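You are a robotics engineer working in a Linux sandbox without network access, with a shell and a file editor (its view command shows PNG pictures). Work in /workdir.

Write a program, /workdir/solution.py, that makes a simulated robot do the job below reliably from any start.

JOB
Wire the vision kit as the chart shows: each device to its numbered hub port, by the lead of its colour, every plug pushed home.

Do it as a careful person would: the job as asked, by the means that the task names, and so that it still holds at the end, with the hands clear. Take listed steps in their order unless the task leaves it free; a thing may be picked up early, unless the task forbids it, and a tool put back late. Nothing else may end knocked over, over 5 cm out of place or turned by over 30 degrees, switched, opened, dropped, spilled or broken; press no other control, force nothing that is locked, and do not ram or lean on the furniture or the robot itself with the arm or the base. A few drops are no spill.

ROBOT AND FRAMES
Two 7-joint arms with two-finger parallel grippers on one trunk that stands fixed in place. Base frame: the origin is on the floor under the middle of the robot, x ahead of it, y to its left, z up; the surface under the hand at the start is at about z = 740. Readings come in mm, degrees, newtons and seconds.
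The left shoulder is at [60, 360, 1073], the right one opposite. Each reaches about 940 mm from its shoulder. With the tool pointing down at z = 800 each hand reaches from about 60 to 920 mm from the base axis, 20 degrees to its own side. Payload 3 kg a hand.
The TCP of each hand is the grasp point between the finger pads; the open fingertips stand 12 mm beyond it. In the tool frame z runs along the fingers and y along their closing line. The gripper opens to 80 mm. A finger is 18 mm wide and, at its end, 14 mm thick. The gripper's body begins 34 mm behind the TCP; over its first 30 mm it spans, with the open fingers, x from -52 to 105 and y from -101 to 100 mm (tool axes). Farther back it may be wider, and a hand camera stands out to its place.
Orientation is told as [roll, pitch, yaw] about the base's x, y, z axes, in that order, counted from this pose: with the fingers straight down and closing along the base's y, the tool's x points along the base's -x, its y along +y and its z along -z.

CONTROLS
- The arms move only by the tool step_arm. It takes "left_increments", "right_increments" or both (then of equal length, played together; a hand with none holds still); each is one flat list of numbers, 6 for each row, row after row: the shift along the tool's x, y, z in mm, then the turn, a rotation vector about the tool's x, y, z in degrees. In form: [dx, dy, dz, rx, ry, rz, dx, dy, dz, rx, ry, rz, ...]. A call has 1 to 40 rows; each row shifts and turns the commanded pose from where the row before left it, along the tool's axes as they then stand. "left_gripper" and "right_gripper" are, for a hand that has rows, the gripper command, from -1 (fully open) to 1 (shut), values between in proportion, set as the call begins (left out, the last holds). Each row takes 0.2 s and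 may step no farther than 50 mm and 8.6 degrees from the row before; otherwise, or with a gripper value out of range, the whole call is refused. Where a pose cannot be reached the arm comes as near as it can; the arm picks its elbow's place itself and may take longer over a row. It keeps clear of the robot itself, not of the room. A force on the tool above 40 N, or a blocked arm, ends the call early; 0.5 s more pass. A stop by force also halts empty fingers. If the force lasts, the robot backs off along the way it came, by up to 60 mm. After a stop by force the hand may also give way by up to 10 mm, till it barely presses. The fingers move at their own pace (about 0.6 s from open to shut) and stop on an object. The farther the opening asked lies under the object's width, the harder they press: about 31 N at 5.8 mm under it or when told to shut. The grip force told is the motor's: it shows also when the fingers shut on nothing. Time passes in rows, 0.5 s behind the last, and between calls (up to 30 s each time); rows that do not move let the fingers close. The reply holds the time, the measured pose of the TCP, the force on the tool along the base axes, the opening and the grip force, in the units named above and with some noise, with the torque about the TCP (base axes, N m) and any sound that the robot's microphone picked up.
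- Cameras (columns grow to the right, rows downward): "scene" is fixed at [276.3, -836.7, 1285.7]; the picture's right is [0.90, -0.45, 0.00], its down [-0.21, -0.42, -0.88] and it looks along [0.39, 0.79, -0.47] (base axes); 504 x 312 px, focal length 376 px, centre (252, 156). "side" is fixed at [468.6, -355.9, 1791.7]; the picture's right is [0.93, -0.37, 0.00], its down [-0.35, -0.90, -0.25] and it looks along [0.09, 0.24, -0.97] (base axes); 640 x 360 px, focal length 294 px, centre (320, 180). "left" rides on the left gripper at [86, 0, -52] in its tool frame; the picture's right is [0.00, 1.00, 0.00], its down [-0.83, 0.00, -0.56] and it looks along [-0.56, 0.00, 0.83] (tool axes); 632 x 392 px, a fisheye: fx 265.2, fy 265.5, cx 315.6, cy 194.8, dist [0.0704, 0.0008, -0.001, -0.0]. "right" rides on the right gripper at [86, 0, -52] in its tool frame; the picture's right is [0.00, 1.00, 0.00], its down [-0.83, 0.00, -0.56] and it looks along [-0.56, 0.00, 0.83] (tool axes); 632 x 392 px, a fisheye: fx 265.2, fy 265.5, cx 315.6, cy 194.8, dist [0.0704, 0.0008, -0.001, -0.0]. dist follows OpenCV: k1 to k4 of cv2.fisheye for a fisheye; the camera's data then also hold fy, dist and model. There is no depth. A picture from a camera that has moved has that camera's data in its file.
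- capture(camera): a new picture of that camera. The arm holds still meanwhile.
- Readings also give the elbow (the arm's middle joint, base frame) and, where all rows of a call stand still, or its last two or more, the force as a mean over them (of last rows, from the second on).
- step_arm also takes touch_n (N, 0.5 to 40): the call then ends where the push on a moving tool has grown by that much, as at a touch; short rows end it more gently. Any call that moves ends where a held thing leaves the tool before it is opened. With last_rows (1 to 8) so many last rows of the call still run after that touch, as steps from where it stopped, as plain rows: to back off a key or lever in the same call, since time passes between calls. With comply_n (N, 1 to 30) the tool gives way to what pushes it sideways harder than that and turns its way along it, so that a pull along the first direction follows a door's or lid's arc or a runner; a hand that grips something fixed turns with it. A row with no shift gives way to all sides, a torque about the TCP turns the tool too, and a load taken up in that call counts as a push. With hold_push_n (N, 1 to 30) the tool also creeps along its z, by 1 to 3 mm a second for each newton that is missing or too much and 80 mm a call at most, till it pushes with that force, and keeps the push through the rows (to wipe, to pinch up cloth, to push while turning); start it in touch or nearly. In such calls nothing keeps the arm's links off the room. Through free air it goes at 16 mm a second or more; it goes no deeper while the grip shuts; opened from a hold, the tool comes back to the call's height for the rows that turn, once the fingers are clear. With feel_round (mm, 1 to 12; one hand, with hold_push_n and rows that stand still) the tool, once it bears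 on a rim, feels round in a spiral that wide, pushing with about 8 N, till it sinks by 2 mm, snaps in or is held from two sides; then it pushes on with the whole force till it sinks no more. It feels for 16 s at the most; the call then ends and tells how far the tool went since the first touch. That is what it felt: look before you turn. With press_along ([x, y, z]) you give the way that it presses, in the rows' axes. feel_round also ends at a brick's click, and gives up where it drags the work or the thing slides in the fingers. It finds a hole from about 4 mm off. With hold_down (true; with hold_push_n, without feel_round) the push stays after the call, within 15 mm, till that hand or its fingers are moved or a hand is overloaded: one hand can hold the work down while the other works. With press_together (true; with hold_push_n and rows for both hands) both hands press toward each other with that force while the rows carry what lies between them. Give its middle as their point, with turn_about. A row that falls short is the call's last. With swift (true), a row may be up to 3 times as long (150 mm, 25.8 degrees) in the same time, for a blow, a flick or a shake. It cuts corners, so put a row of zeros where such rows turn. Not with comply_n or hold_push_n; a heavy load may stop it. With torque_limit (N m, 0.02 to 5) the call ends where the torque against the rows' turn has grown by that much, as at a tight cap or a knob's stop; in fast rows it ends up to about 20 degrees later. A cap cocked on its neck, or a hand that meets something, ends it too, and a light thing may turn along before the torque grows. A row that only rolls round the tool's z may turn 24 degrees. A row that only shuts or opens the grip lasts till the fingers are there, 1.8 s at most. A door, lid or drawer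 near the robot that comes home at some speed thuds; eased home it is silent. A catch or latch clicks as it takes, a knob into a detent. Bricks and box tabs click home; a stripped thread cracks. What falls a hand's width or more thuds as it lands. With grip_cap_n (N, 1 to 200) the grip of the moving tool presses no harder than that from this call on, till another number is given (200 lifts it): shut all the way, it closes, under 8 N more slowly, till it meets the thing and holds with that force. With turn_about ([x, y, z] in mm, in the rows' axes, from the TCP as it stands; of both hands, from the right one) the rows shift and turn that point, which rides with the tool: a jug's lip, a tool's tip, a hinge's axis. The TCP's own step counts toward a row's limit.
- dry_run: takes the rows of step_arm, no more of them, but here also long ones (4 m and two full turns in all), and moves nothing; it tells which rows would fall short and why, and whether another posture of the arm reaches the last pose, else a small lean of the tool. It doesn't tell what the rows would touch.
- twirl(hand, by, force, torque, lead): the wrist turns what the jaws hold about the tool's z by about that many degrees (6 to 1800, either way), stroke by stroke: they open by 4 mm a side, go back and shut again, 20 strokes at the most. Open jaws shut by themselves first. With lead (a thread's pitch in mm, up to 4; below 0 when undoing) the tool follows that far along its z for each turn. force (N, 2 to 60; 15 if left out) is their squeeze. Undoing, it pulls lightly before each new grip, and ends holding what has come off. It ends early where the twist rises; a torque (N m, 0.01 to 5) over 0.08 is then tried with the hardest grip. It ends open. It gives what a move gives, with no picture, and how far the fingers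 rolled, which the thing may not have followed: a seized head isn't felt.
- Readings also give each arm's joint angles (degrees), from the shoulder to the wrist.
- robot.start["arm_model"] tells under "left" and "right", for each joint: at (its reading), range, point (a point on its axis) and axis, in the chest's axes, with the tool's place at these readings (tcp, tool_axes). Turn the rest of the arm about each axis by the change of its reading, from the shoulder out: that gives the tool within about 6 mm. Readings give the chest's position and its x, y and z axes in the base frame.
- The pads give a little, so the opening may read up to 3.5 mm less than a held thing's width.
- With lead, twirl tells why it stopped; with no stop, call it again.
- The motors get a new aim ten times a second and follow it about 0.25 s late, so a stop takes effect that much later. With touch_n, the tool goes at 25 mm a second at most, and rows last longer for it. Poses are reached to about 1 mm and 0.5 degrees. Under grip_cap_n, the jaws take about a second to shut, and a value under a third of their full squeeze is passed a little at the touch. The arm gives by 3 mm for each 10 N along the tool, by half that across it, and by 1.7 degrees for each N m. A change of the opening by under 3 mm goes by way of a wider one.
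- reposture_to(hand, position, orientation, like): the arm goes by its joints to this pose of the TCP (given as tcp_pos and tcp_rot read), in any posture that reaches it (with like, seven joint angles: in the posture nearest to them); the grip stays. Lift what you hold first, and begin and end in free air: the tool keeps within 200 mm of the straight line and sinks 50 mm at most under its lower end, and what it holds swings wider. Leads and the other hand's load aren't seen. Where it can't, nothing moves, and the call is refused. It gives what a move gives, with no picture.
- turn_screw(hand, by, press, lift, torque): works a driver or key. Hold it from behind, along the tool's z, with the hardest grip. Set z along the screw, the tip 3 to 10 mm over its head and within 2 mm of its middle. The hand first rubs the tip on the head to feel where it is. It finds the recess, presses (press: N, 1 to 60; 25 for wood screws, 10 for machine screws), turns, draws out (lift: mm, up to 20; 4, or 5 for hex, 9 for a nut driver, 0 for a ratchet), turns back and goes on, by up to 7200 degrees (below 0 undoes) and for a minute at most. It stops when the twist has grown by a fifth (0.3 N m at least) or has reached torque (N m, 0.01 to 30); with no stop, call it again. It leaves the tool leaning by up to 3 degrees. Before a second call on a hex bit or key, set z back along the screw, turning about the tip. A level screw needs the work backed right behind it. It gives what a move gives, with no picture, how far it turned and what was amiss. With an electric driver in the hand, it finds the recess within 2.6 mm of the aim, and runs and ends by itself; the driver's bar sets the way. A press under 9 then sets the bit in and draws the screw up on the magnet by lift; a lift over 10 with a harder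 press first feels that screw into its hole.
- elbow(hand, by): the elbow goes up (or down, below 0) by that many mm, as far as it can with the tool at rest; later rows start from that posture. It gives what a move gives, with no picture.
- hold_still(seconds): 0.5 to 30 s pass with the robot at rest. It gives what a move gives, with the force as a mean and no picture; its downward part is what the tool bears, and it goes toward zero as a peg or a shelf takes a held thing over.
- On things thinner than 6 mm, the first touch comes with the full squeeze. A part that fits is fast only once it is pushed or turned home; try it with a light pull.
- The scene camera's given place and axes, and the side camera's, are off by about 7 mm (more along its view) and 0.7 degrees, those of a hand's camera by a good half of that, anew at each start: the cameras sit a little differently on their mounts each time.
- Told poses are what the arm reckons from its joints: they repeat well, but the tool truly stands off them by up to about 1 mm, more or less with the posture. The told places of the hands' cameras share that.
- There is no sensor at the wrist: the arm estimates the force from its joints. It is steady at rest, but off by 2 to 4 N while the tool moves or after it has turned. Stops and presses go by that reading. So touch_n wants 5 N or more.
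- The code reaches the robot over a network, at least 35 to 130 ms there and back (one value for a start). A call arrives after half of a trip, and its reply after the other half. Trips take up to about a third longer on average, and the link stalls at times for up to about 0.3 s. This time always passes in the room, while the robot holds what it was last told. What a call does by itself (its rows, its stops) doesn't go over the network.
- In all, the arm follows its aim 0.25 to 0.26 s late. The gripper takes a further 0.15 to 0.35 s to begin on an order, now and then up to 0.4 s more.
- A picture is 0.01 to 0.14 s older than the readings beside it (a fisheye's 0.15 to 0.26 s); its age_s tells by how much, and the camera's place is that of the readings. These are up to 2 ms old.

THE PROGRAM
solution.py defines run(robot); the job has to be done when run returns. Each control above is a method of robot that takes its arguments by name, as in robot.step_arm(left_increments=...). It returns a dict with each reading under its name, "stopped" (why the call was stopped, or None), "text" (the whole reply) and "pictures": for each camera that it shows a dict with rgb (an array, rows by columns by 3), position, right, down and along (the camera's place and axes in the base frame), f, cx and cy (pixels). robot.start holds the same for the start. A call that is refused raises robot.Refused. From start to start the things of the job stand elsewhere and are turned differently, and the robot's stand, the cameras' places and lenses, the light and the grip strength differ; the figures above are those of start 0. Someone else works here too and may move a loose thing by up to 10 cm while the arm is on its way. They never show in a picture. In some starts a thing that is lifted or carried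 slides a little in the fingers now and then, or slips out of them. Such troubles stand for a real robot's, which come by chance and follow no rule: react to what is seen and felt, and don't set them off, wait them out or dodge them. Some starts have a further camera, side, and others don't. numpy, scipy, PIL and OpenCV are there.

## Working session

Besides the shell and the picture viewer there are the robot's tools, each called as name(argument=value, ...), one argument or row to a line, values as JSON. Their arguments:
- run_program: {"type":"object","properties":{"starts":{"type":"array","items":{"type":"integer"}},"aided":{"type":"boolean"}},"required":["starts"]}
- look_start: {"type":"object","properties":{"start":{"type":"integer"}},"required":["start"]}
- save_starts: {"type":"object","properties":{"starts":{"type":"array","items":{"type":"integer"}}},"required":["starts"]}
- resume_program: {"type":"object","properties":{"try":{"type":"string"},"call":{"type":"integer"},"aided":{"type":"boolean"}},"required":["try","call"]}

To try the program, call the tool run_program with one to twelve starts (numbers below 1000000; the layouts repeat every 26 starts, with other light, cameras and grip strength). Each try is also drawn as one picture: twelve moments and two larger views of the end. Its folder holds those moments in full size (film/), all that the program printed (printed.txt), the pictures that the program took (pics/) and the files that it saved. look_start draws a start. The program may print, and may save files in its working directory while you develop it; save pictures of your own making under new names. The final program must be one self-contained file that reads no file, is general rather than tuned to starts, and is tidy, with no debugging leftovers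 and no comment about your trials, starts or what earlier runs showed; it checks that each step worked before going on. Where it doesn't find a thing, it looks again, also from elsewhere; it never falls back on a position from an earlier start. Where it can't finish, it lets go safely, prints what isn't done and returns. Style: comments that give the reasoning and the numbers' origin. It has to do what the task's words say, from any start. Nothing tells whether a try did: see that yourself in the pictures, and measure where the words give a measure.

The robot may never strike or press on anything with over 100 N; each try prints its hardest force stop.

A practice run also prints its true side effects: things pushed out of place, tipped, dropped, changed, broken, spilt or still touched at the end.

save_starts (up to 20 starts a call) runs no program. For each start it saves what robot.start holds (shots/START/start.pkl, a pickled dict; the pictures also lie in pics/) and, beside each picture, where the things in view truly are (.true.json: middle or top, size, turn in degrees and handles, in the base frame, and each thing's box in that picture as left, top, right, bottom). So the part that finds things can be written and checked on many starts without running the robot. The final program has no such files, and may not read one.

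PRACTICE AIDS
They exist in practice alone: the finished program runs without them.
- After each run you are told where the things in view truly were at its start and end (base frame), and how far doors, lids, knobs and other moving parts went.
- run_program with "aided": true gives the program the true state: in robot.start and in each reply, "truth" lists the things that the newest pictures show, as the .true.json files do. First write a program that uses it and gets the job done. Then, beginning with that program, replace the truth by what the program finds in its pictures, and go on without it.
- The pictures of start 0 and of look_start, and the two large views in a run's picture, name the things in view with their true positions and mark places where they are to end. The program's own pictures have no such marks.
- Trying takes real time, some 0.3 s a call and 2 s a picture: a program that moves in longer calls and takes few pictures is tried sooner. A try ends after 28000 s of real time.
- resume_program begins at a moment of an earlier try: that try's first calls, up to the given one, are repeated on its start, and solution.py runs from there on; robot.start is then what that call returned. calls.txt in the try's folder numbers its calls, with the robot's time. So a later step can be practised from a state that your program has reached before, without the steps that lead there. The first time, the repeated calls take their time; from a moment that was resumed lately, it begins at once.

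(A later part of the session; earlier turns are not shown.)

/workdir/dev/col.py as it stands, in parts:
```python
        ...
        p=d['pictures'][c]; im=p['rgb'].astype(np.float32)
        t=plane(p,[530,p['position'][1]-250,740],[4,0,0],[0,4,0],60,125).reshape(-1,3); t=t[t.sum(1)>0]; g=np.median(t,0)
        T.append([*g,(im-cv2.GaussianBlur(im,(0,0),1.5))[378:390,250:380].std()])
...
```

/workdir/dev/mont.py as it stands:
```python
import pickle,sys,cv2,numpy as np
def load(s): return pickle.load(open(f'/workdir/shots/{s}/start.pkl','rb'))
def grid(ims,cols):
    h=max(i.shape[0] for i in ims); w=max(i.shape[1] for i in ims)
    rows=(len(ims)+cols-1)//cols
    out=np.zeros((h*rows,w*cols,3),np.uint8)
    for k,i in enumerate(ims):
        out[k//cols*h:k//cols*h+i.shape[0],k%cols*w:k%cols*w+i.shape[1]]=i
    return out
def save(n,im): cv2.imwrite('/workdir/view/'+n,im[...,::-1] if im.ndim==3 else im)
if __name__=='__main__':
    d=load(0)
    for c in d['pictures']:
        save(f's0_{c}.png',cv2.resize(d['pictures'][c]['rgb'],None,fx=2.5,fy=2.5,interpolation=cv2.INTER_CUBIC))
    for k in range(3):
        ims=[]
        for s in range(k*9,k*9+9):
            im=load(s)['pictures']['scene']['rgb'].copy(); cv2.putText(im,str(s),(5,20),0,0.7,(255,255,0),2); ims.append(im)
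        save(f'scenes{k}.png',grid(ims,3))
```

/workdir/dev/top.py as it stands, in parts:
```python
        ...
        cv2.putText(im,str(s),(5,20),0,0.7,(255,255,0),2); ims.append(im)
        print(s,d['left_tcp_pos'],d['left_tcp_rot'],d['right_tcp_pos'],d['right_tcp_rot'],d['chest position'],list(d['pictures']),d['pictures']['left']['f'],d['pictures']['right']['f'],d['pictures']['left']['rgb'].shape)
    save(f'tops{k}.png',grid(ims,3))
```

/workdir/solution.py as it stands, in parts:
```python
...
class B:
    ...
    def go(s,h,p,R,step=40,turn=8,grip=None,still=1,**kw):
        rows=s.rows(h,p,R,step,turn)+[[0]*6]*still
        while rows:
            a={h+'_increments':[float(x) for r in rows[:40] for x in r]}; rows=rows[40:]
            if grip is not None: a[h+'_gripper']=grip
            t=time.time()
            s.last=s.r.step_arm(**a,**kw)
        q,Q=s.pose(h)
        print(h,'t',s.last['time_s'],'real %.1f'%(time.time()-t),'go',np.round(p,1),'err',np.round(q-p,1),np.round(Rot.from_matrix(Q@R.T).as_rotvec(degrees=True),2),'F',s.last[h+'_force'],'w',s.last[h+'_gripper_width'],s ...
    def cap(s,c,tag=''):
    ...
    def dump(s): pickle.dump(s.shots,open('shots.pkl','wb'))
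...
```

View /workdir/view/a.png

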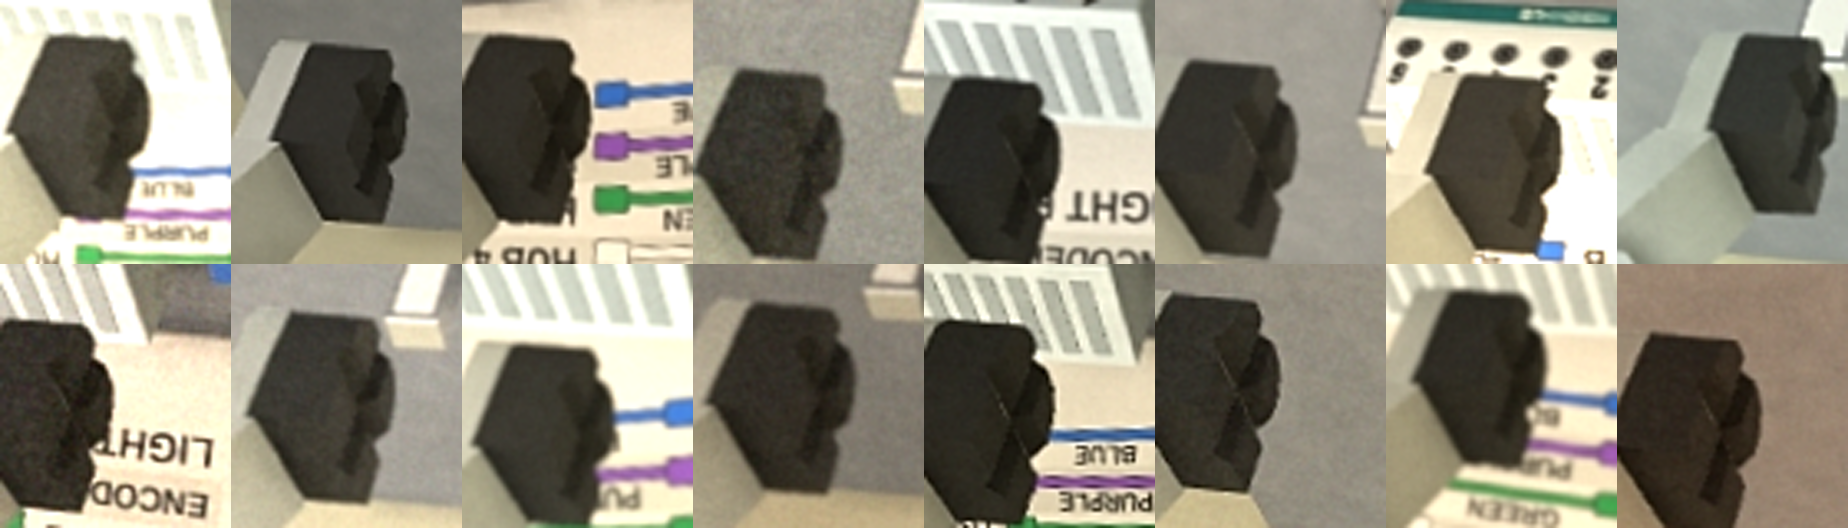

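```bash
cd /workdir; df -h . | tail -1; mkdir -p dev/src; cat > dev/src/10_head.py <<'E'
"""Wire the vision kit as its chart shows.

The program finds the row of devices, calibrates both hand cameras, and reads the chart against
the devices' name plates. Then it repeats: look at a lead, choose one action (plug in, lay a
plug down elsewhere, or tow the lead by its cord), do it, and check it. At the end it looks at
all twelve sockets again.

Lengths are in mm, angles in degrees. All planning is in the kit's frame: the origin lies on the
table under the middle of the hub's face, x points into the sockets, y to the left and z up.
Sizes of the kit and the leads were measured in calibrated pictures; those of the hand come from
the robot's description and from pictures of one hand taken by the other.
"""
import itertools
from collections import Counter, namedtuple
from functools import cached_property

import cv2
import numpy as np
from scipy import ndimage
from scipy.optimize import least_squares, linear_sum_assignment
from scipy.spatial import cKDTree
from scipy.spatial.transform import Rotation

# --------------------------------------------------------------------------------------------
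# The things
# --------------------------------------------------------------------------------------------

TABLE_Z = 740.0        # as the task tells it; refined from the sockets' height
BENCH_DEPTH = 285.0    # table top in front of the kit
SOCKET_Z = 45.0
DEVICES = {"LIGHT A": 340.0, "CAMERA": 255.0, "INFEED": 170.0,
           "OUTFEED": -170.0, "ENCODER": -255.0, "LIGHT B": -340.0}
PORTS = {f"HUB {n}": 34.0 * (3.5 - n) for n in range(1, 7)}
SOCKETS = {**DEVICES, **PORTS}    # name: y

# A plug's own frame sits in the middle of its square body, with x toward the pin.
PLUG_HALF = np.array([13.0, 6.5, 6.5])
PIN_LENGTH = 9.5
BOOT_END = -25.0
CORD_RADIUS = 2.2
CORD_LENGTH = 360.0

# Hue and saturation once a picture is balanced so that the table is grey.
TINTS = {"red": (4, 0.75), "yellow": (47, 0.79), "green": (136, 0.60), "blue": (218, 0.75),
         "purple": (275, 0.51), "orange": (23, 0.80), "teal": (180, 0.58)}
COLOURS = ("red", "yellow", "green", "blue", "purple", "white")


def box(x, y, z):
    """An axis-parallel box as its low and high corner, from three ranges."""
    return np.sort(np.array([x, y, z], float), axis=1).T


def kit_parts():
    """The fixed kit as (box, colours of lead that cannot be told from that part)."""
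    light = [((-1, 24), 15, (28, 123), {"white"})]
    bodies = {
        "LIGHT A": light,
        "LIGHT B": light,
        "CAMERA": [((0, 42), 21, (28, 77), set()), ((6, 38), 8, (77, 123), set()),
                   ((9, 35), 16, (77, 123), set())],
        "INFEED": [((0, 34), 12, (28, 82), {"blue", "red"})],
        "OUTFEED": [((0, 34), 12, (28, 82), {"red", "yellow"})],
        "ENCODER": [((0, 45), 15, (28, 58), {"white"}), ((2, 56), 27, (58, 88), set()),
                    ((25, 33), 4, (88, 108), {"white"})]}
    stand = [((-1, 61), 37, (0, 4), {"white"}), ((43, 55), 34, (4, 8), {"white"}),
             ((0, 4), 33, (0, 28), {"white"}), ((4, 26), 13, (0, 28), {"white"})]
    parts = [(box((0, 88), (-109, 109), (0, 16)), set()),
             (box((0, 88), (-109, 109), (16, 79)), {"white"}),
             (box((6, 88), (-132, 132), (0, 8)), {"white"})]
    for name, y in DEVICES.items():
        parts += [(box(x, (y - half, y + half), z), alike)
                  for x, half, z, alike in stand + bodies[name]]
    return parts


KIT_PARTS = kit_parts()
KIT_BOXES = np.array([part for part, _ in KIT_PARTS])

# The hand, in tool axes. The rubber pad is the box that the camera is calibrated on.
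PAD_HALF_WIDTH, PAD_THICKNESS, PAD_BACK, FINGERTIP = 8.8, 9.5, -5.5, 12.0
HAND_BOXES = np.array([
    box((-20, 20), (-102, 102), (-110, -34)),     # gripper body
    box((-52, -20), (-18, 18), (-78, -41)),       # block opposite the camera
    box((-46, 46), (-60, 60), (-190, -95)),       # flange
    box((20, 80), (-6, 6), (-92, -64)),           # camera bracket
    box((73, 107), (-13, 13), (-76, -55)),        # camera, a cube standing on its edge
    box((84, 96), (-13, 13), (-55, -45))])
FULL_OPENING = 80.0


def finger_boxes(opening):
    """Both fingers at this opening: the 14 mm tip, then the shank, which widens to 26 mm."""
    half = opening / 2
    steps = [(9, 0, 14.5, (PAD_BACK, FINGERTIP)), (9.5, 7, 20, (-13, PAD_BACK)),
             (11, 10, 26, (-36, -13))]
    return np.array([box((-x, x), (side * (half + inner), side * (half + outer)), z)
                     for x, inner, outer, z in steps for side in (-1, 1)])


class Trouble(Exception):
    """The job cannot go on."""


# --------------------------------------------------------------------------------------------
# Geometry
# --------------------------------------------------------------------------------------------

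X, Y, Z = np.eye(3)


def turn(vector):
    """Rotation matrix of a rotation vector."""
    return cv2.Rodrigues(np.radians(np.asarray(vector, float)))[0]


def wrap(angle):
    return (angle + 180.0) % 360.0 - 180.0


def heading(vector):
    return np.degrees(np.arctan2(vector[..., 1], vector[..., 0]))


def length(vector):
    return np.linalg.norm(vector, axis=-1)


def unit(vector):
    return vector / (length(vector)[..., None] + 1e-9)


def lattice(*ranges):
    """All combinations of the ranges' values, one in each row."""
    return np.stack(np.meshgrid(*ranges, indexing="ij"), -1).reshape(-1, len(ranges)).astype(float)


class Pose:
    """A frame given by its origin and its axes (columns) in an outer frame."""

    def __init__(self, at=(0, 0, 0), axes=np.eye(3)):
        self.at = np.array(at, float)
        self.axes = np.array(axes, float)

    def __matmul__(self, inner):
        return Pose(self.outer(inner.at), self.axes @ inner.axes)

    def outer(self, points):
        return np.asarray(points) @ self.axes.T + self.at

    def inner(self, points):
        return (np.asarray(points) - self.at) @ self.axes

    def inverse(self):
        return Pose(self.inner(np.zeros(3)), self.axes.T)

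    def shifted(self, by):
        return Pose(self.at + by, self.axes)

    def at_height(self, z):
        return self.shifted((z - self.at[2]) * Z)

    def turn_to(self, other):
        return Rotation.from_matrix(self.axes.T @ other.axes).as_rotvec(degrees=True)

    def steps_to(self, other, shift, angle):
        """Poses on the straight way to the other one, at most so many mm and degrees apart."""
        way, spin = other.at - self.at, self.turn_to(other)
        count = max(1, int(np.ceil(max(length(way) / shift, length(spin) / angle))))
        return [Pose(self.at + way * k / count, self.axes @ turn(spin * k / count))
                for k in range(1, count + 1)]


def tool_pose(at, yaw=0.0, tilt=0.0):
    """The tool with its camera behind it, facing `yaw`, its fingers swung forward by `tilt`."""
    return Pose(at, turn(yaw * Z) @ turn(-tilt * Y) @ np.diag([-1.0, 1.0, -1.0]))


def seat_of(socket):
    """The middle of a plug that is pushed home."""
    return np.array([-PLUG_HALF[0], SOCKETS[socket], SOCKET_Z])


def ray_span(origin, rays, bounds):
    """Where rays enter and leave boxes; a ray misses if it would leave before it enters."""
    rays = np.where(np.abs(rays) < 1e-6, 1e-6, rays)
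    low, high = (bounds[..., 0, :] - origin) / rays, (bounds[..., 1, :] - origin) / rays
    return np.minimum(low, high).max(-1), np.maximum(low, high).min(-1)


def grown(boxes, margin):
    return boxes + np.array([[-margin], [margin]])


def edge_points(boxes, spacing):
    """Points along all edges of the boxes."""
    points = []
    for (low, high), axis in itertools.product(boxes, range(3)):
        ranges = list(zip(low, high))
        ranges[axis] = np.linspace(*ranges[axis], int((high - low)[axis] / spacing) + 2)
        points.append(lattice(*ranges))
    return np.concatenate(points)


E
cat > dev/src/20_view.py <<'E'
# --------------------------------------------------------------------------------------------
# Pictures
# --------------------------------------------------------------------------------------------

class Lens:
    """OpenCV's fisheye model."""

    def __init__(self, picture):
        self.focal = np.array([picture["f"], picture["fy"]])
        self.centre = np.array([picture["cx"], picture["cy"]])
        self.series = np.append(np.asarray(picture["dist"])[::-1], 1.0)
        rows, columns = picture["rgb"].shape[:2]
        flat = (np.stack(np.meshgrid(range(columns), range(rows)), -1) - self.centre) / self.focal
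        bent = angle = length(flat)[..., None]
        for _ in range(15):
            angle = bent / np.polyval(self.series, angle ** 2)
        self.rays = np.concatenate([unit(flat) * np.sin(angle), np.cos(angle)], -1)
        self.rays = self.rays.astype(np.float32)
        # The image circle is as wide as the picture; its rim is blurred.
        self.unlit = bent[..., 0] * self.focal[0] > columns / 2 - 8

    def project(self, points):
        angle = np.arctan2(length(points[..., :2]), points[..., 2])[..., None]
        bent = angle * np.polyval(self.series, np.minimum(angle, 1.5) ** 2)
        return self.centre + self.focal * bent * unit(points[..., :2])


def sample(image, pixels, outside=0.0):
    """Interpolated values of a one-channel image at (column, row) places."""
    return ndimage.map_coordinates(np.asarray(image, np.float32), [pixels[..., 1], pixels[..., 0]],
                                   order=1, cval=outside)


def blur(image, sigma):
    return cv2.GaussianBlur(np.asarray(image, np.float32), (0, 0), sigma)


def widened(mask, pixels):
    disc = cv2.getStructuringElement(cv2.MORPH_ELLIPSE, (2 * pixels + 1,) * 2)
    return cv2.dilate(mask.astype(np.uint8), disc) > 0


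def blobs(mask, least):
    """The connected patches of at least so many pixels, largest first, as (column, row) lists."""
    count, labels, stats, _ = cv2.connectedComponentsWithStats(mask.astype(np.uint8))
    areas = stats[:, cv2.CC_STAT_AREA]
    return [np.argwhere(labels == k)[:, ::-1]
            for k in sorted(range(1, count), key=lambda k: -areas[k]) if areas[k] >= least]


class View:
    """One picture of a hand's camera."""

    def __init__(self, hand, picture):
        self.hand, self.lens = hand, hand.lens
        self.rgb = np.asarray(picture["rgb"], np.uint8)
        self.told_camera = Pose(picture["position"], np.transpose(
            [picture["right"], picture["down"], picture["along"]]))
        self.told_tool = hand.told_pose()
        self.opening = hand.opening()
        self.evidences = {}

    @property
    def camera(self):
        return self.hand.kit.inverse() @ self.told_camera @ self.hand.mount

    @property
    def tool(self):
        return self.hand.kit.inverse() @ self.told_tool

    def project(self, points):
        return self.lens.project(self.camera.inner(points))

    def pixel_size(self, points):
        return length(points - self.camera.at) / self.lens.focal[0]

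    def rays(self, pixels):
        return self.lens.rays[pixels[..., 1], pixels[..., 0]] @ self.camera.axes.T

    def at_height(self, pixels, z):
        """Where the pixels' rays come down to that height (very far off if they don't)."""
        rays, origin = self.rays(pixels), self.camera.at
        return origin + rays * ((z - origin[2]) / np.minimum(rays[..., 2], -1e-3))[..., None]

    def flattened(self, origin, right, down, size):
        """The brightness over a plane; right and down are one pixel's steps."""
        places = lattice(range(size[1]), range(size[0])) @ np.array([down, right]) + origin
        return sample(self.brightness, self.project(places)).reshape(size[::-1])

    def outline(self, boxes, frame=Pose()):
        """The pixels that these boxes, given in that frame, cover."""
        camera = frame.inverse() @ self.camera
        mask = np.zeros(self.rgb.shape[:2], bool)
        for bounds in boxes:
            rim = self.lens.project(camera.inner(edge_points([bounds], 25)))
            (left, top), (right, bottom) = np.maximum([rim.min(0) - 4, rim.max(0) + 5], 0)
            window = np.s_[int(top):int(bottom), int(left):int(right)]
            enter, leave = ray_span(camera.at, self.lens.rays[window] @ camera.axes.T, bounds)
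            mask[window] |= leave > np.maximum(enter, 0)
        return mask

    @cached_property
    def brightness(self):
        return self.rgb.max(2).astype(np.float32)

    @cached_property
    def hidden(self):
        """Pixels that show the hand itself, or nothing."""
        boxes = [*grown(finger_boxes(self.opening), 0.5), grown(HAND_BOXES[0], 3)]
        return self.outline(boxes, self.tool) | self.lens.unlit

    @cached_property
    def kit_outlines(self):
        """For each colour, the pixels where the kit looks like it; under None, the whole kit."""
        masks = {key: np.zeros(self.rgb.shape[:2], bool) for key in (None, *COLOURS)}
        for bounds, alike in KIT_PARTS:
            mask = self.outline([grown(bounds, 2)])
            for key in (None, *alike):
                masks[key] |= mask
        return masks

    @cached_property
    def hsv(self):
        """Hue, saturation and value, with the table in front of the kit as neutral grey."""
        pixels = np.argwhere(~self.hidden)[::23, ::-1]
        x, y, _ = self.at_height(pixels, 0.0).T
        pixels = pixels[(x < -20) & (x > 15 - BENCH_DEPTH) & (np.abs(y) < 550)]
        if len(pixels) > 500:
            self.hand.grey = np.median(self.rgb[pixels[:, 1], pixels[:, 0]], axis=0) + 0.5
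        return cv2.cvtColor(blur(self.rgb / self.hand.grey, 0.6), cv2.COLOR_RGB2HSV)

    def tinted(self, tint):
        """Pixels of that tint. Half its saturation is where a blurred edge truly lies."""
        hue, saturation = TINTS[tint]
        spread = 11 if hue < 60 else 20    # red, orange and yellow lie close together
        h, s, v = cv2.split(self.hsv)
        return ((np.abs(wrap(h - hue)) < spread) & (s > 0.56 * saturation) & (s * v > 0.14)
                & ~self.lens.unlit)

    @cached_property
    def leads(self):
        """The pixels of each lead. White is what is far brighter than the table around it."""
        masks = {colour: self.tinted(colour) for colour in COLOURS if colour in TINTS}
        _, saturation, value = cv2.split(self.hsv)
        plain = ~widened(np.any(list(masks.values()), axis=0), 1) & ~self.hidden
        table = open_table = (plain & ~self.kit_outlines[None])[::4, ::4]
        coarse = value[::4, ::4]
        for _ in range(3):
            level = (blur(coarse * table, 6) + 1e-3) / (blur(table, 6) + 1e-3)
            table = open_table & (coarse < 1.25 * level)
        # The white lead is about 2.1 times as bright as the table, its shaded sides 1.5 times.
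        level = cv2.resize(level, value.shape[::-1])
        masks["white"] = plain & (value > 1.38 * level) & (saturation < 0.27)
        return {colour: mask & ~self.kit_outlines[colour] for colour, mask in masks.items()}

    def evidence(self, colour):
        """(Pixels that show this lead, pixels that cannot tell whether it is there)."""
        if colour not in self.evidences:
            others = np.any([mask for key, mask in self.leads.items() if key != colour], axis=0)
            blind = widened(others, 1) | self.hidden | self.kit_outlines[colour]
            self.evidences[colour] = self.leads[colour], blind & ~self.leads[colour]
        return self.evidences[colour]


E
cat > dev/src/30_hand.py <<'E'
# --------------------------------------------------------------------------------------------
# Moving a hand
# --------------------------------------------------------------------------------------------

ROW_TIME = 0.2
STILL_ROW = [0.0] * 6


class Hand:
    """One arm with its gripper and camera. Its methods take and give poses in the kit's frame."""

    def __init__(self, robot, name, kit):
        self.robot, self.name = robot, name
        self.side = 1 if name == "left" else -1
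        self.reply = robot.start
        self.lens = Lens(robot.start["pictures"][name])
        self.shoulder = np.add(robot.start["chest position"],
                               robot.start["arm_model"][name]["point"][0])
        self.kit = kit        # as this arm reckons it, which takes up the arm's own error
        self.mount = Pose()   # the true camera in the frame of the told one
        self.grey = np.full(3, 90.0)
        self.aim = self.told_pose()

    def reading(self, key):
        return np.array(self.reply[f"{self.name}_{key}"], float)

    def told_pose(self):
        spin = Rotation.from_euler("xyz", self.reading("tcp_rot"), degrees=True).as_matrix()
        return Pose(self.reading("tcp_pos"), spin @ tool_pose(np.zeros(3)).axes)

    def pose(self):
        return self.kit.inverse() @ self.told_pose()

    def opening(self):
        return float(self.reading("gripper_width"))

    def heard(self, sound):
        return sound in str(self.reply.get("heard", ""))

    def reaches(self, pose):
        """Whether the arm gets there with some slack in its elbow and its last joint.

        By the arm's model the wrist lies 207 mm behind the TCP and 88 mm to the side, at most
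        719 mm from the shoulder, and the last joint turns 119 degrees outward, 209 inward.
        """
        x, y, z = (self.kit @ pose).inner(self.shoulder) + 207 * Z
        outward = self.side * np.degrees(np.arctan2(y, x))
        return np.hypot(np.hypot(x, y) - 88, z) < 708 and -150 < outward < 108

    def play(self, rows, opening=None, **options):
        """Send rows, 40 at a time. True if they all ran."""
        if opening is not None:
            options[f"{self.name}_gripper"] = float(1 - 2 * opening / FULL_OPENING)
        for first in range(0, len(rows), 40):
            options[f"{self.name}_increments"] = np.ravel(rows[first:first + 40]).tolist()
            self.reply = self.robot.step_arm(**options)
            if self.reply["stopped"]:
                self.aim = self.told_pose()
                return False
        return True

    def move(self, *poses, speed=200.0, rest=1, **options):
        """Go through the poses on straight lines, then stand for `rest` rows. True if there."""
        rows = []
        for pose in poses:
            for step in self.aim.steps_to(self.kit @ pose, speed * ROW_TIME, 8.0):
                rows.append([*self.aim.inner(step.at), *self.aim.turn_to(step)])
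                self.aim = step
        if not self.play(rows + [STILL_ROW] * rest, **options):
            return False
        reached = self.told_pose()
        if length(reached.at - self.aim.at) > 4 or length(reached.turn_to(self.aim)) > 3:
            self.aim = reached    # the arm fell short, and its aim stays where it got
            return False
        return True

    def grip(self, opening):
        """Set the fingers. They may take 0.75 s to begin, so wait till they stand."""
        self.play([STILL_ROW] * 3, opening)
        if abs(self.opening() - opening) > 2 and self.reading("finger_force") < 10:
            self.play([STILL_ROW] * 3, opening)

    def unwind(self):
        """Bring the elbow back up and the wrist back behind the hand; they drift with use."""
        joints = self.reading("joint angles")
        if abs(joints[2]) < 30 and abs(joints[4]) < 30:
            return
        bearing = -self.side * heading(self.aim.at - self.shoulder)
        like = [bearing, 30, 0, 100, 0, 50, bearing + self.side * self.reading("tcp_rot")[2]]
        try:
            self.reply = self.robot.reposture_to(
                hand=self.name, position=self.reading("tcp_pos").tolist(),
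                orientation=self.reading("tcp_rot").tolist(), like=[float(a) for a in like])
        except self.robot.Refused:
            return
        self.aim = self.told_pose()

    def look(self):
        return View(self, self.robot.capture(camera=self.name)["pictures"][self.name])

    def look_from(self, *poses, **options):
        # Two still rows, because the picture is up to 0.26 s older than the pose told with it.
        self.move(*poses, rest=2, **options)
        return self.look()

    def park(self):
        """Rise, and stand before the own shoulder, out of the other arm's way."""
        spot = self.kit.inverse() @ tool_pose(self.shoulder + [380, self.side * 50, -10])
        here = self.pose()
        if length(here.at - spot.at) > 10:
            self.move(here.at_height(max(here.at[2], 170)), spot, speed=240)


E
cat > dev/src/40_kit.py <<'E'
# --------------------------------------------------------------------------------------------
# Finding the kit and calibrating the cameras
# --------------------------------------------------------------------------------------------

def locate_kit(views):
    """The kit's frame, to about 1 cm, in the frame that the views use. None if it isn't seen.

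    The outfeed sensor is the only orange thing; the row is turned and shifted about it till
    the blue sensor, the hub's teal stripe and the encoder's teal drum fall into place too.
    """
    sensor = lattice((8, 26), (-7, 7), (40, 72))
    marks = [("orange", sensor + DEVICES["OUTFEED"] * Y), ("blue", sensor + DEVICES["INFEED"] * Y),
             ("teal", lattice([0], np.linspace(-100, 100, 11), [8])),
             ("teal", lattice((15, 43), (-14, 14), [74]) + DEVICES["ENCODER"] * Y)]
    maps = [{tint: blur(view.tinted(tint), 2) for tint, _ in marks} for view in views]
    shifts = lattice(np.arange(-24, 25, 3), np.arange(-18, 19, 3), [0])
    best, best_score = None, 0.5
    for seer in views:
        for patch in blobs(seer.tinted("orange"), 30)[:3]:
            spot = seer.at_height(patch.mean(0).astype(int), 60.0)
            for yaw in np.arange(-60, 60.1, 1.0):
                axes = turn(yaw * Z)
                origins = spot - axes @ [17, DEVICES["OUTFEED"], 60] + shifts
                places = [(tint, origins[:, None] + points @ axes.T) for tint, points in marks]
                hits = np.array([[sample(tints[tint], view.project(points)).mean(1)
                                  for view, tints in zip(views, maps)] for tint, points in places])
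                scores = (hits.max(1) + hits.mean(1)).mean(0) / 2
                if scores.max() > best_score:
                    best, best_score = Pose(origins[scores.argmax()], axes), scores.max()
    return best


def pad_edges(opening):
    """Points on the four straight edges that outline each pad, and each edge's direction."""
    outer = opening / 2 + PAD_THICKNESS
    corners = np.array([[PAD_HALF_WIDTH, outer - 7, FINGERTIP], [PAD_HALF_WIDTH, outer, FINGERTIP],
                        [PAD_HALF_WIDTH, outer, PAD_BACK], [-PAD_HALF_WIDTH, outer, PAD_BACK],
                        [-PAD_HALF_WIDTH, outer - 7, PAD_BACK]])
    points, along = [], []
    for side in (1, -1):
        for first, last in itertools.pairwise(corners * [1, side, 1]):
            for share in np.linspace(0.2, 0.8, 7):
                points.append(first + share * (last - first))
                along.append(side * unit(last - first))
    return np.array(points), np.array(along)


def find_pads(views):
    """Where the black pads' edges lie in pictures taken at one opening.

    Returns the edge points in the told camera's frame, their pixels and the outward normals.
    """
    view = views[0]
    # The pads stay while the background changes, so the brightest of all views isolates them.
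    image = np.log(blur(np.max([v.brightness for v in views], axis=0), 0.7) + 8)
    to_camera = view.told_camera.inverse() @ view.told_tool
    points, along = pad_edges(view.opening)
    ahead, points = to_camera.outer(points + along), to_camera.outer(points)
    normals = unit(view.lens.project(ahead) - view.lens.project(points)) @ [[0, -1], [1, 0]]
    shifts = lattice(np.arange(-12, 12.1, 0.8), np.arange(-12, 12.1, 0.8), np.arange(-20, 21, 2))
    pixels = view.lens.project(points - shifts[:, None])
    contrast = sample(image, pixels + 2 * normals) - sample(image, pixels - 2 * normals)
    pixels = pixels[np.minimum(contrast, 0.6).mean(1).argmax()]
    offsets = np.arange(-3.5, 3.6, 0.25)
    profiles = np.exp(sample(image, pixels[:, None] + offsets[:, None] * normals[:, None]))
    rise = np.maximum(np.gradient(profiles, axis=1), 0) ** 2 + 1e-9
    return points, pixels + normals * (rise @ offsets / rise.sum(1))[:, None], normals


def find_socket(view, socket, within):
    """The pixel of an empty socket's middle, looked for within so many mm; None if not seen."""
    scale = 3    # pixels per mm
    centre = np.array([0, SOCKETS[socket], SOCKET_Z])
    if unit(centre - view.camera.at)[0] < 0.6:
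        return None
    # A black hole of 3 mm radius in a metal rim; the hub's ports have a dark ring around that.
    reach, shades = (11, [0, 0.6, 0.2, 1]) if socket in PORTS else (6, [0, 1, 0.8, 0.8])
    radius = np.hypot(*np.mgrid[(slice(-reach * scale, reach * scale + 1),) * 2]) / scale
    pattern = blur(np.take(shades, np.digitize(radius, [3, 4, 8.5])), 0.5 * scale)
    half = within + reach
    face = view.flattened(centre + half * (Y + Z), -Y / scale, -Z / scale,
                          (2 * half * scale + 1,) * 2)
    match = cv2.matchTemplate(face, pattern, cv2.TM_CCOEFF_NORMED)
    fine = cv2.resize(match, None, fx=5, fy=5, interpolation=cv2.INTER_CUBIC)
    _, score, _, peak = cv2.minMaxLoc(blur(fine, 3))
    right, down = (np.array(peak) - 2) / 5 / scale - within
    return view.project(centre - right * Y - down * Z) if score > 0.7 else None


def calibrate(hand, views):
    """Fit the camera's mount and the kit's frame to the pads and the sockets. True if they fit.

    The pads tie the camera to the fingers; the sockets, seen from several places, fix its
    angles and the kit's place.
    """
    pad_points, pad_pixels, normals = find_pads(views)
    for within in (14, 4):
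        seen = [(view, [0, SOCKETS[socket], SOCKET_Z], pixel)
                for view in views for socket in SOCKETS
                if (pixel := find_socket(view, socket, within)) is not None]
        if len(seen) < 8:
            return False

        def frames(v, kit=hand.kit):
            return Pose(v[:3], turn(v[3:6])), kit @ Pose(v[6:9], turn([v[9], 0, v[10]]))

        def errors(v):
            mount, kit = frames(v)
            sockets = [hand.lens.project((view.told_camera @ mount).inner(kit.outer(at))) - pixel
                       for view, at, pixel in seen]
            pads = ((hand.lens.project(mount.inner(pad_points)) - pad_pixels) * normals).sum(1)
            # The mount's angles are off by about 0.4 degrees, and the table is level.
            return np.concatenate([*sockets, pads, v[3:6], 3 * v[9:10]])

        fit = least_squares(errors, np.zeros(11), loss="soft_l1", f_scale=0.4)
        hand.mount, hand.kit = frames(fit.x)
    sockets, pads = np.split(np.abs(fit.fun[:-4]), [2 * len(seen)])
    log("calibrated", hand.name, len(seen), fit.x[:6], hand.kit.at, Pose().turn_to(hand.kit), np.median(sockets), np.median(pads))  #DEV
    return np.median(sockets) < 0.7 and np.median(pads) < 0.7


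E
cat > dev/devtail.py <<'E'


# ---- development harness (not part of the final program) ----
import pickle as _pk, time as _tm
np.set_printoptions(precision=1, suppress=True, linewidth=200)
_REC = []
def log(*a):
    t = _REC[-1][2].get('time_s', 0) if _REC and isinstance(_REC[-1][2], dict) else 0
    print(f'[{len(_REC)} {t:.0f}s]', *[round(float(x), 2) if isinstance(x, (float, np.floating)) else x for x in a], flush=True)
class _Recorder:
    def __init__(s, robot): s.r = robot; s.start = robot.start; s.Refused = robot.Refused
    def __getattr__(s, n):
        def f(**kw):
            try: r = getattr(s.r, n)(**kw)
            except s.Refused as e:
                _REC.append((n, kw, str(e))); log('REFUSED', n, e); raise
            q = {k: v for k, v in r.items() if k not in ('pictures', 'text')}
            q['pictures'] = {c: {k: v for k, v in p.items() if k != 'rgb'} for c, p in r.get('pictures', {}).items()}
            _REC.append((n, dict(kw), q))
            if r.get('heard') or (r.get('stopped') and 'it sank' not in r['stopped']): log('   !', n, r.get('heard'), (r.get('stopped') or '')[:130])
            return r
        return f
_run = run
def run(robot):
    t = _tm.time()
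    try: _run(_Recorder(robot))
    finally:
        log('real', _tm.time() - t, 'cpu', _tm.process_time())
        if not getattr(robot, 'replay', False):
            _pk.dump((robot.start, _REC), open('rec.pkl', 'wb'))
            print('\n' * 2100)
E
cat > dev/build.sh <<'E'
#!/bin/bash
# usage: build.sh [final | extra.py]
cd /workdir
if [ "$1" = final ]; then cat dev/src/*.py | grep -v '#DEV$' > solution.py
else cat dev/src/*.py $1 dev/devtail.py > solution.py; cat dev/src/*.py $1 dev/devtail.py > dev/sol.py; fi
python3 -m py_compile solution.py
E
chmod +x dev/build.sh
cat > dev/e6.py <<'E'
def run(robot):
    mid=(np.array(robot.start['left_tcp_pos'])+robot.start['right_tcp_pos'])/2
    kit=Pose([mid[0]+230,mid[1],TABLE_Z])
    hands=[Hand(robot,n,kit) for n in('left','right')]
    views=[View(h,robot.start['pictures'][h.name]) for h in hands]
    kit=kit@locate_kit(views); log(kit.at)
    for h in hands: h.kit=kit
    hands[1].park()
    for h in hands:
        s=h.side
        V=[h.look_from(tool_pose(at,0,t)) for at,t in [((-110,s*200,150),10),((-60,s*300,100),25),((-60,s*180,100),25),((-60,s*60,100),25)]]
        log(calibrate(h,V))
        h.look_from(tool_pose((-60,s*60,170),0,25),tool_pose((0,s*70,290),0,45))
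        for y in (s*110,s*290):
            for at in [(-60,y-50,170),(-130,y,170),(-60,y+50,170)]:
                h.look_from(tool_pose(at,0,0))
            log(h.reading('joint angles')); h.reply[h.name+'_joint angles'][2]=40; h.unwind(); log(h.reading('joint angles'),h.pose().at)
        h.move(tool_pose((-120,s*450,170)))
        for w in (80,40,10): h.grip(w); h.look()
        h.park()
E
dev/build.sh dev/e6.py; cd dev; cat > t_kit.py <<'E'
from sol import *
from mont import load
import time
class R: pass
for s in range(28):
    r=R(); r.start=load(s); t=time.time()
    mid=(np.array(r.start['left_tcp_pos'])+r.start['right_tcp_pos'])/2
    kit=Pose([mid[0]+230,mid[1],TABLE_Z])
    hands=[Hand(r,n,kit) for n in('left','right')]
    views=[View(h,r.start['pictures'][h.name]) for h in hands]
    k=locate_kit(views)
    print(s,k and ((kit@k).at,round(float(heading(k.axes[:,0])))),round(time.time()-t,1),end=' | ')
E
python3 t_kit.py
```

```text
/dev/vda        252G  1.7G   80G   3% /
0 (array([ 787.3, -101.5,  740. ]), -1) 1.7 | 1 (array([787.5,  46.5, 740. ]), -1) 1.0 | 2 (array([792.1,  48. , 740. ]), 0) 1.1 | 3 (array([789.5,  54.6, 740. ]), 0) 0.9 | 4 (array([787.9, -49.3, 740. ]), -1) 1.4 | 5 (array([790.9, -49.3, 740. ]), 0) 1.3 | 6 (array([786.8, -54.5, 740. ]), -1) 1.3 | 7 (array([791.3, -49.6, 740. ]), -1) 1.7 | 8 (array([793.1, -49.7, 740. ]), -1) 0.9 | 9 (array([788.8,  50.8, 740. ]), -1) 1.3 | 10 (array([791.1, -51.6, 740. ]), 0) 1.3 | 11 (array([ 791.7, -101.5,  740. ]), 0) 1.6 | 12 (array([ 789.6, -149.1,  740. ]), -1) 1.4 | 13 (array([788.4, -50.6, 740. ]), 0) 1.1 | 14 (array([783.7, -51.4, 740. ]), 0) 1.4 | 15 (array([791.7, -47.7, 740. ]), -1) 1.1 | 16 (array([794.9,  51. , 740. ]), -1) 1.0 | 17 (array([785.9, -52.4, 740. ]), 0) 2.4 | 18 (array([795.2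,  48.5, 740. ]), -1) 1.4 | 19 (array([783.5,  48. , 740. ]), 0) 1.5 | 20 (array([798.4, -51.8, 740. ]), -1) 1.0 | 21 (array([787.5, -52.5, 740. ]), -1) 1.5 | 22 (array([790.3,  52.8, 740. ]), -1) 1.5 | 23 (array([794.6, -99.8, 740. ]), 0) 2.0 | 24 (array([791. ,  44.2, 740. ]), -1) 1.4 | 25 (array([787. ,  53.1, 740. ]), -1) 1.8 | 26 (array([ 790.5, -106.2,  740. ]), -1) 1.9 | 27 (array([783.7,  54.3, 740. ]), 0) 1.5 | 
```

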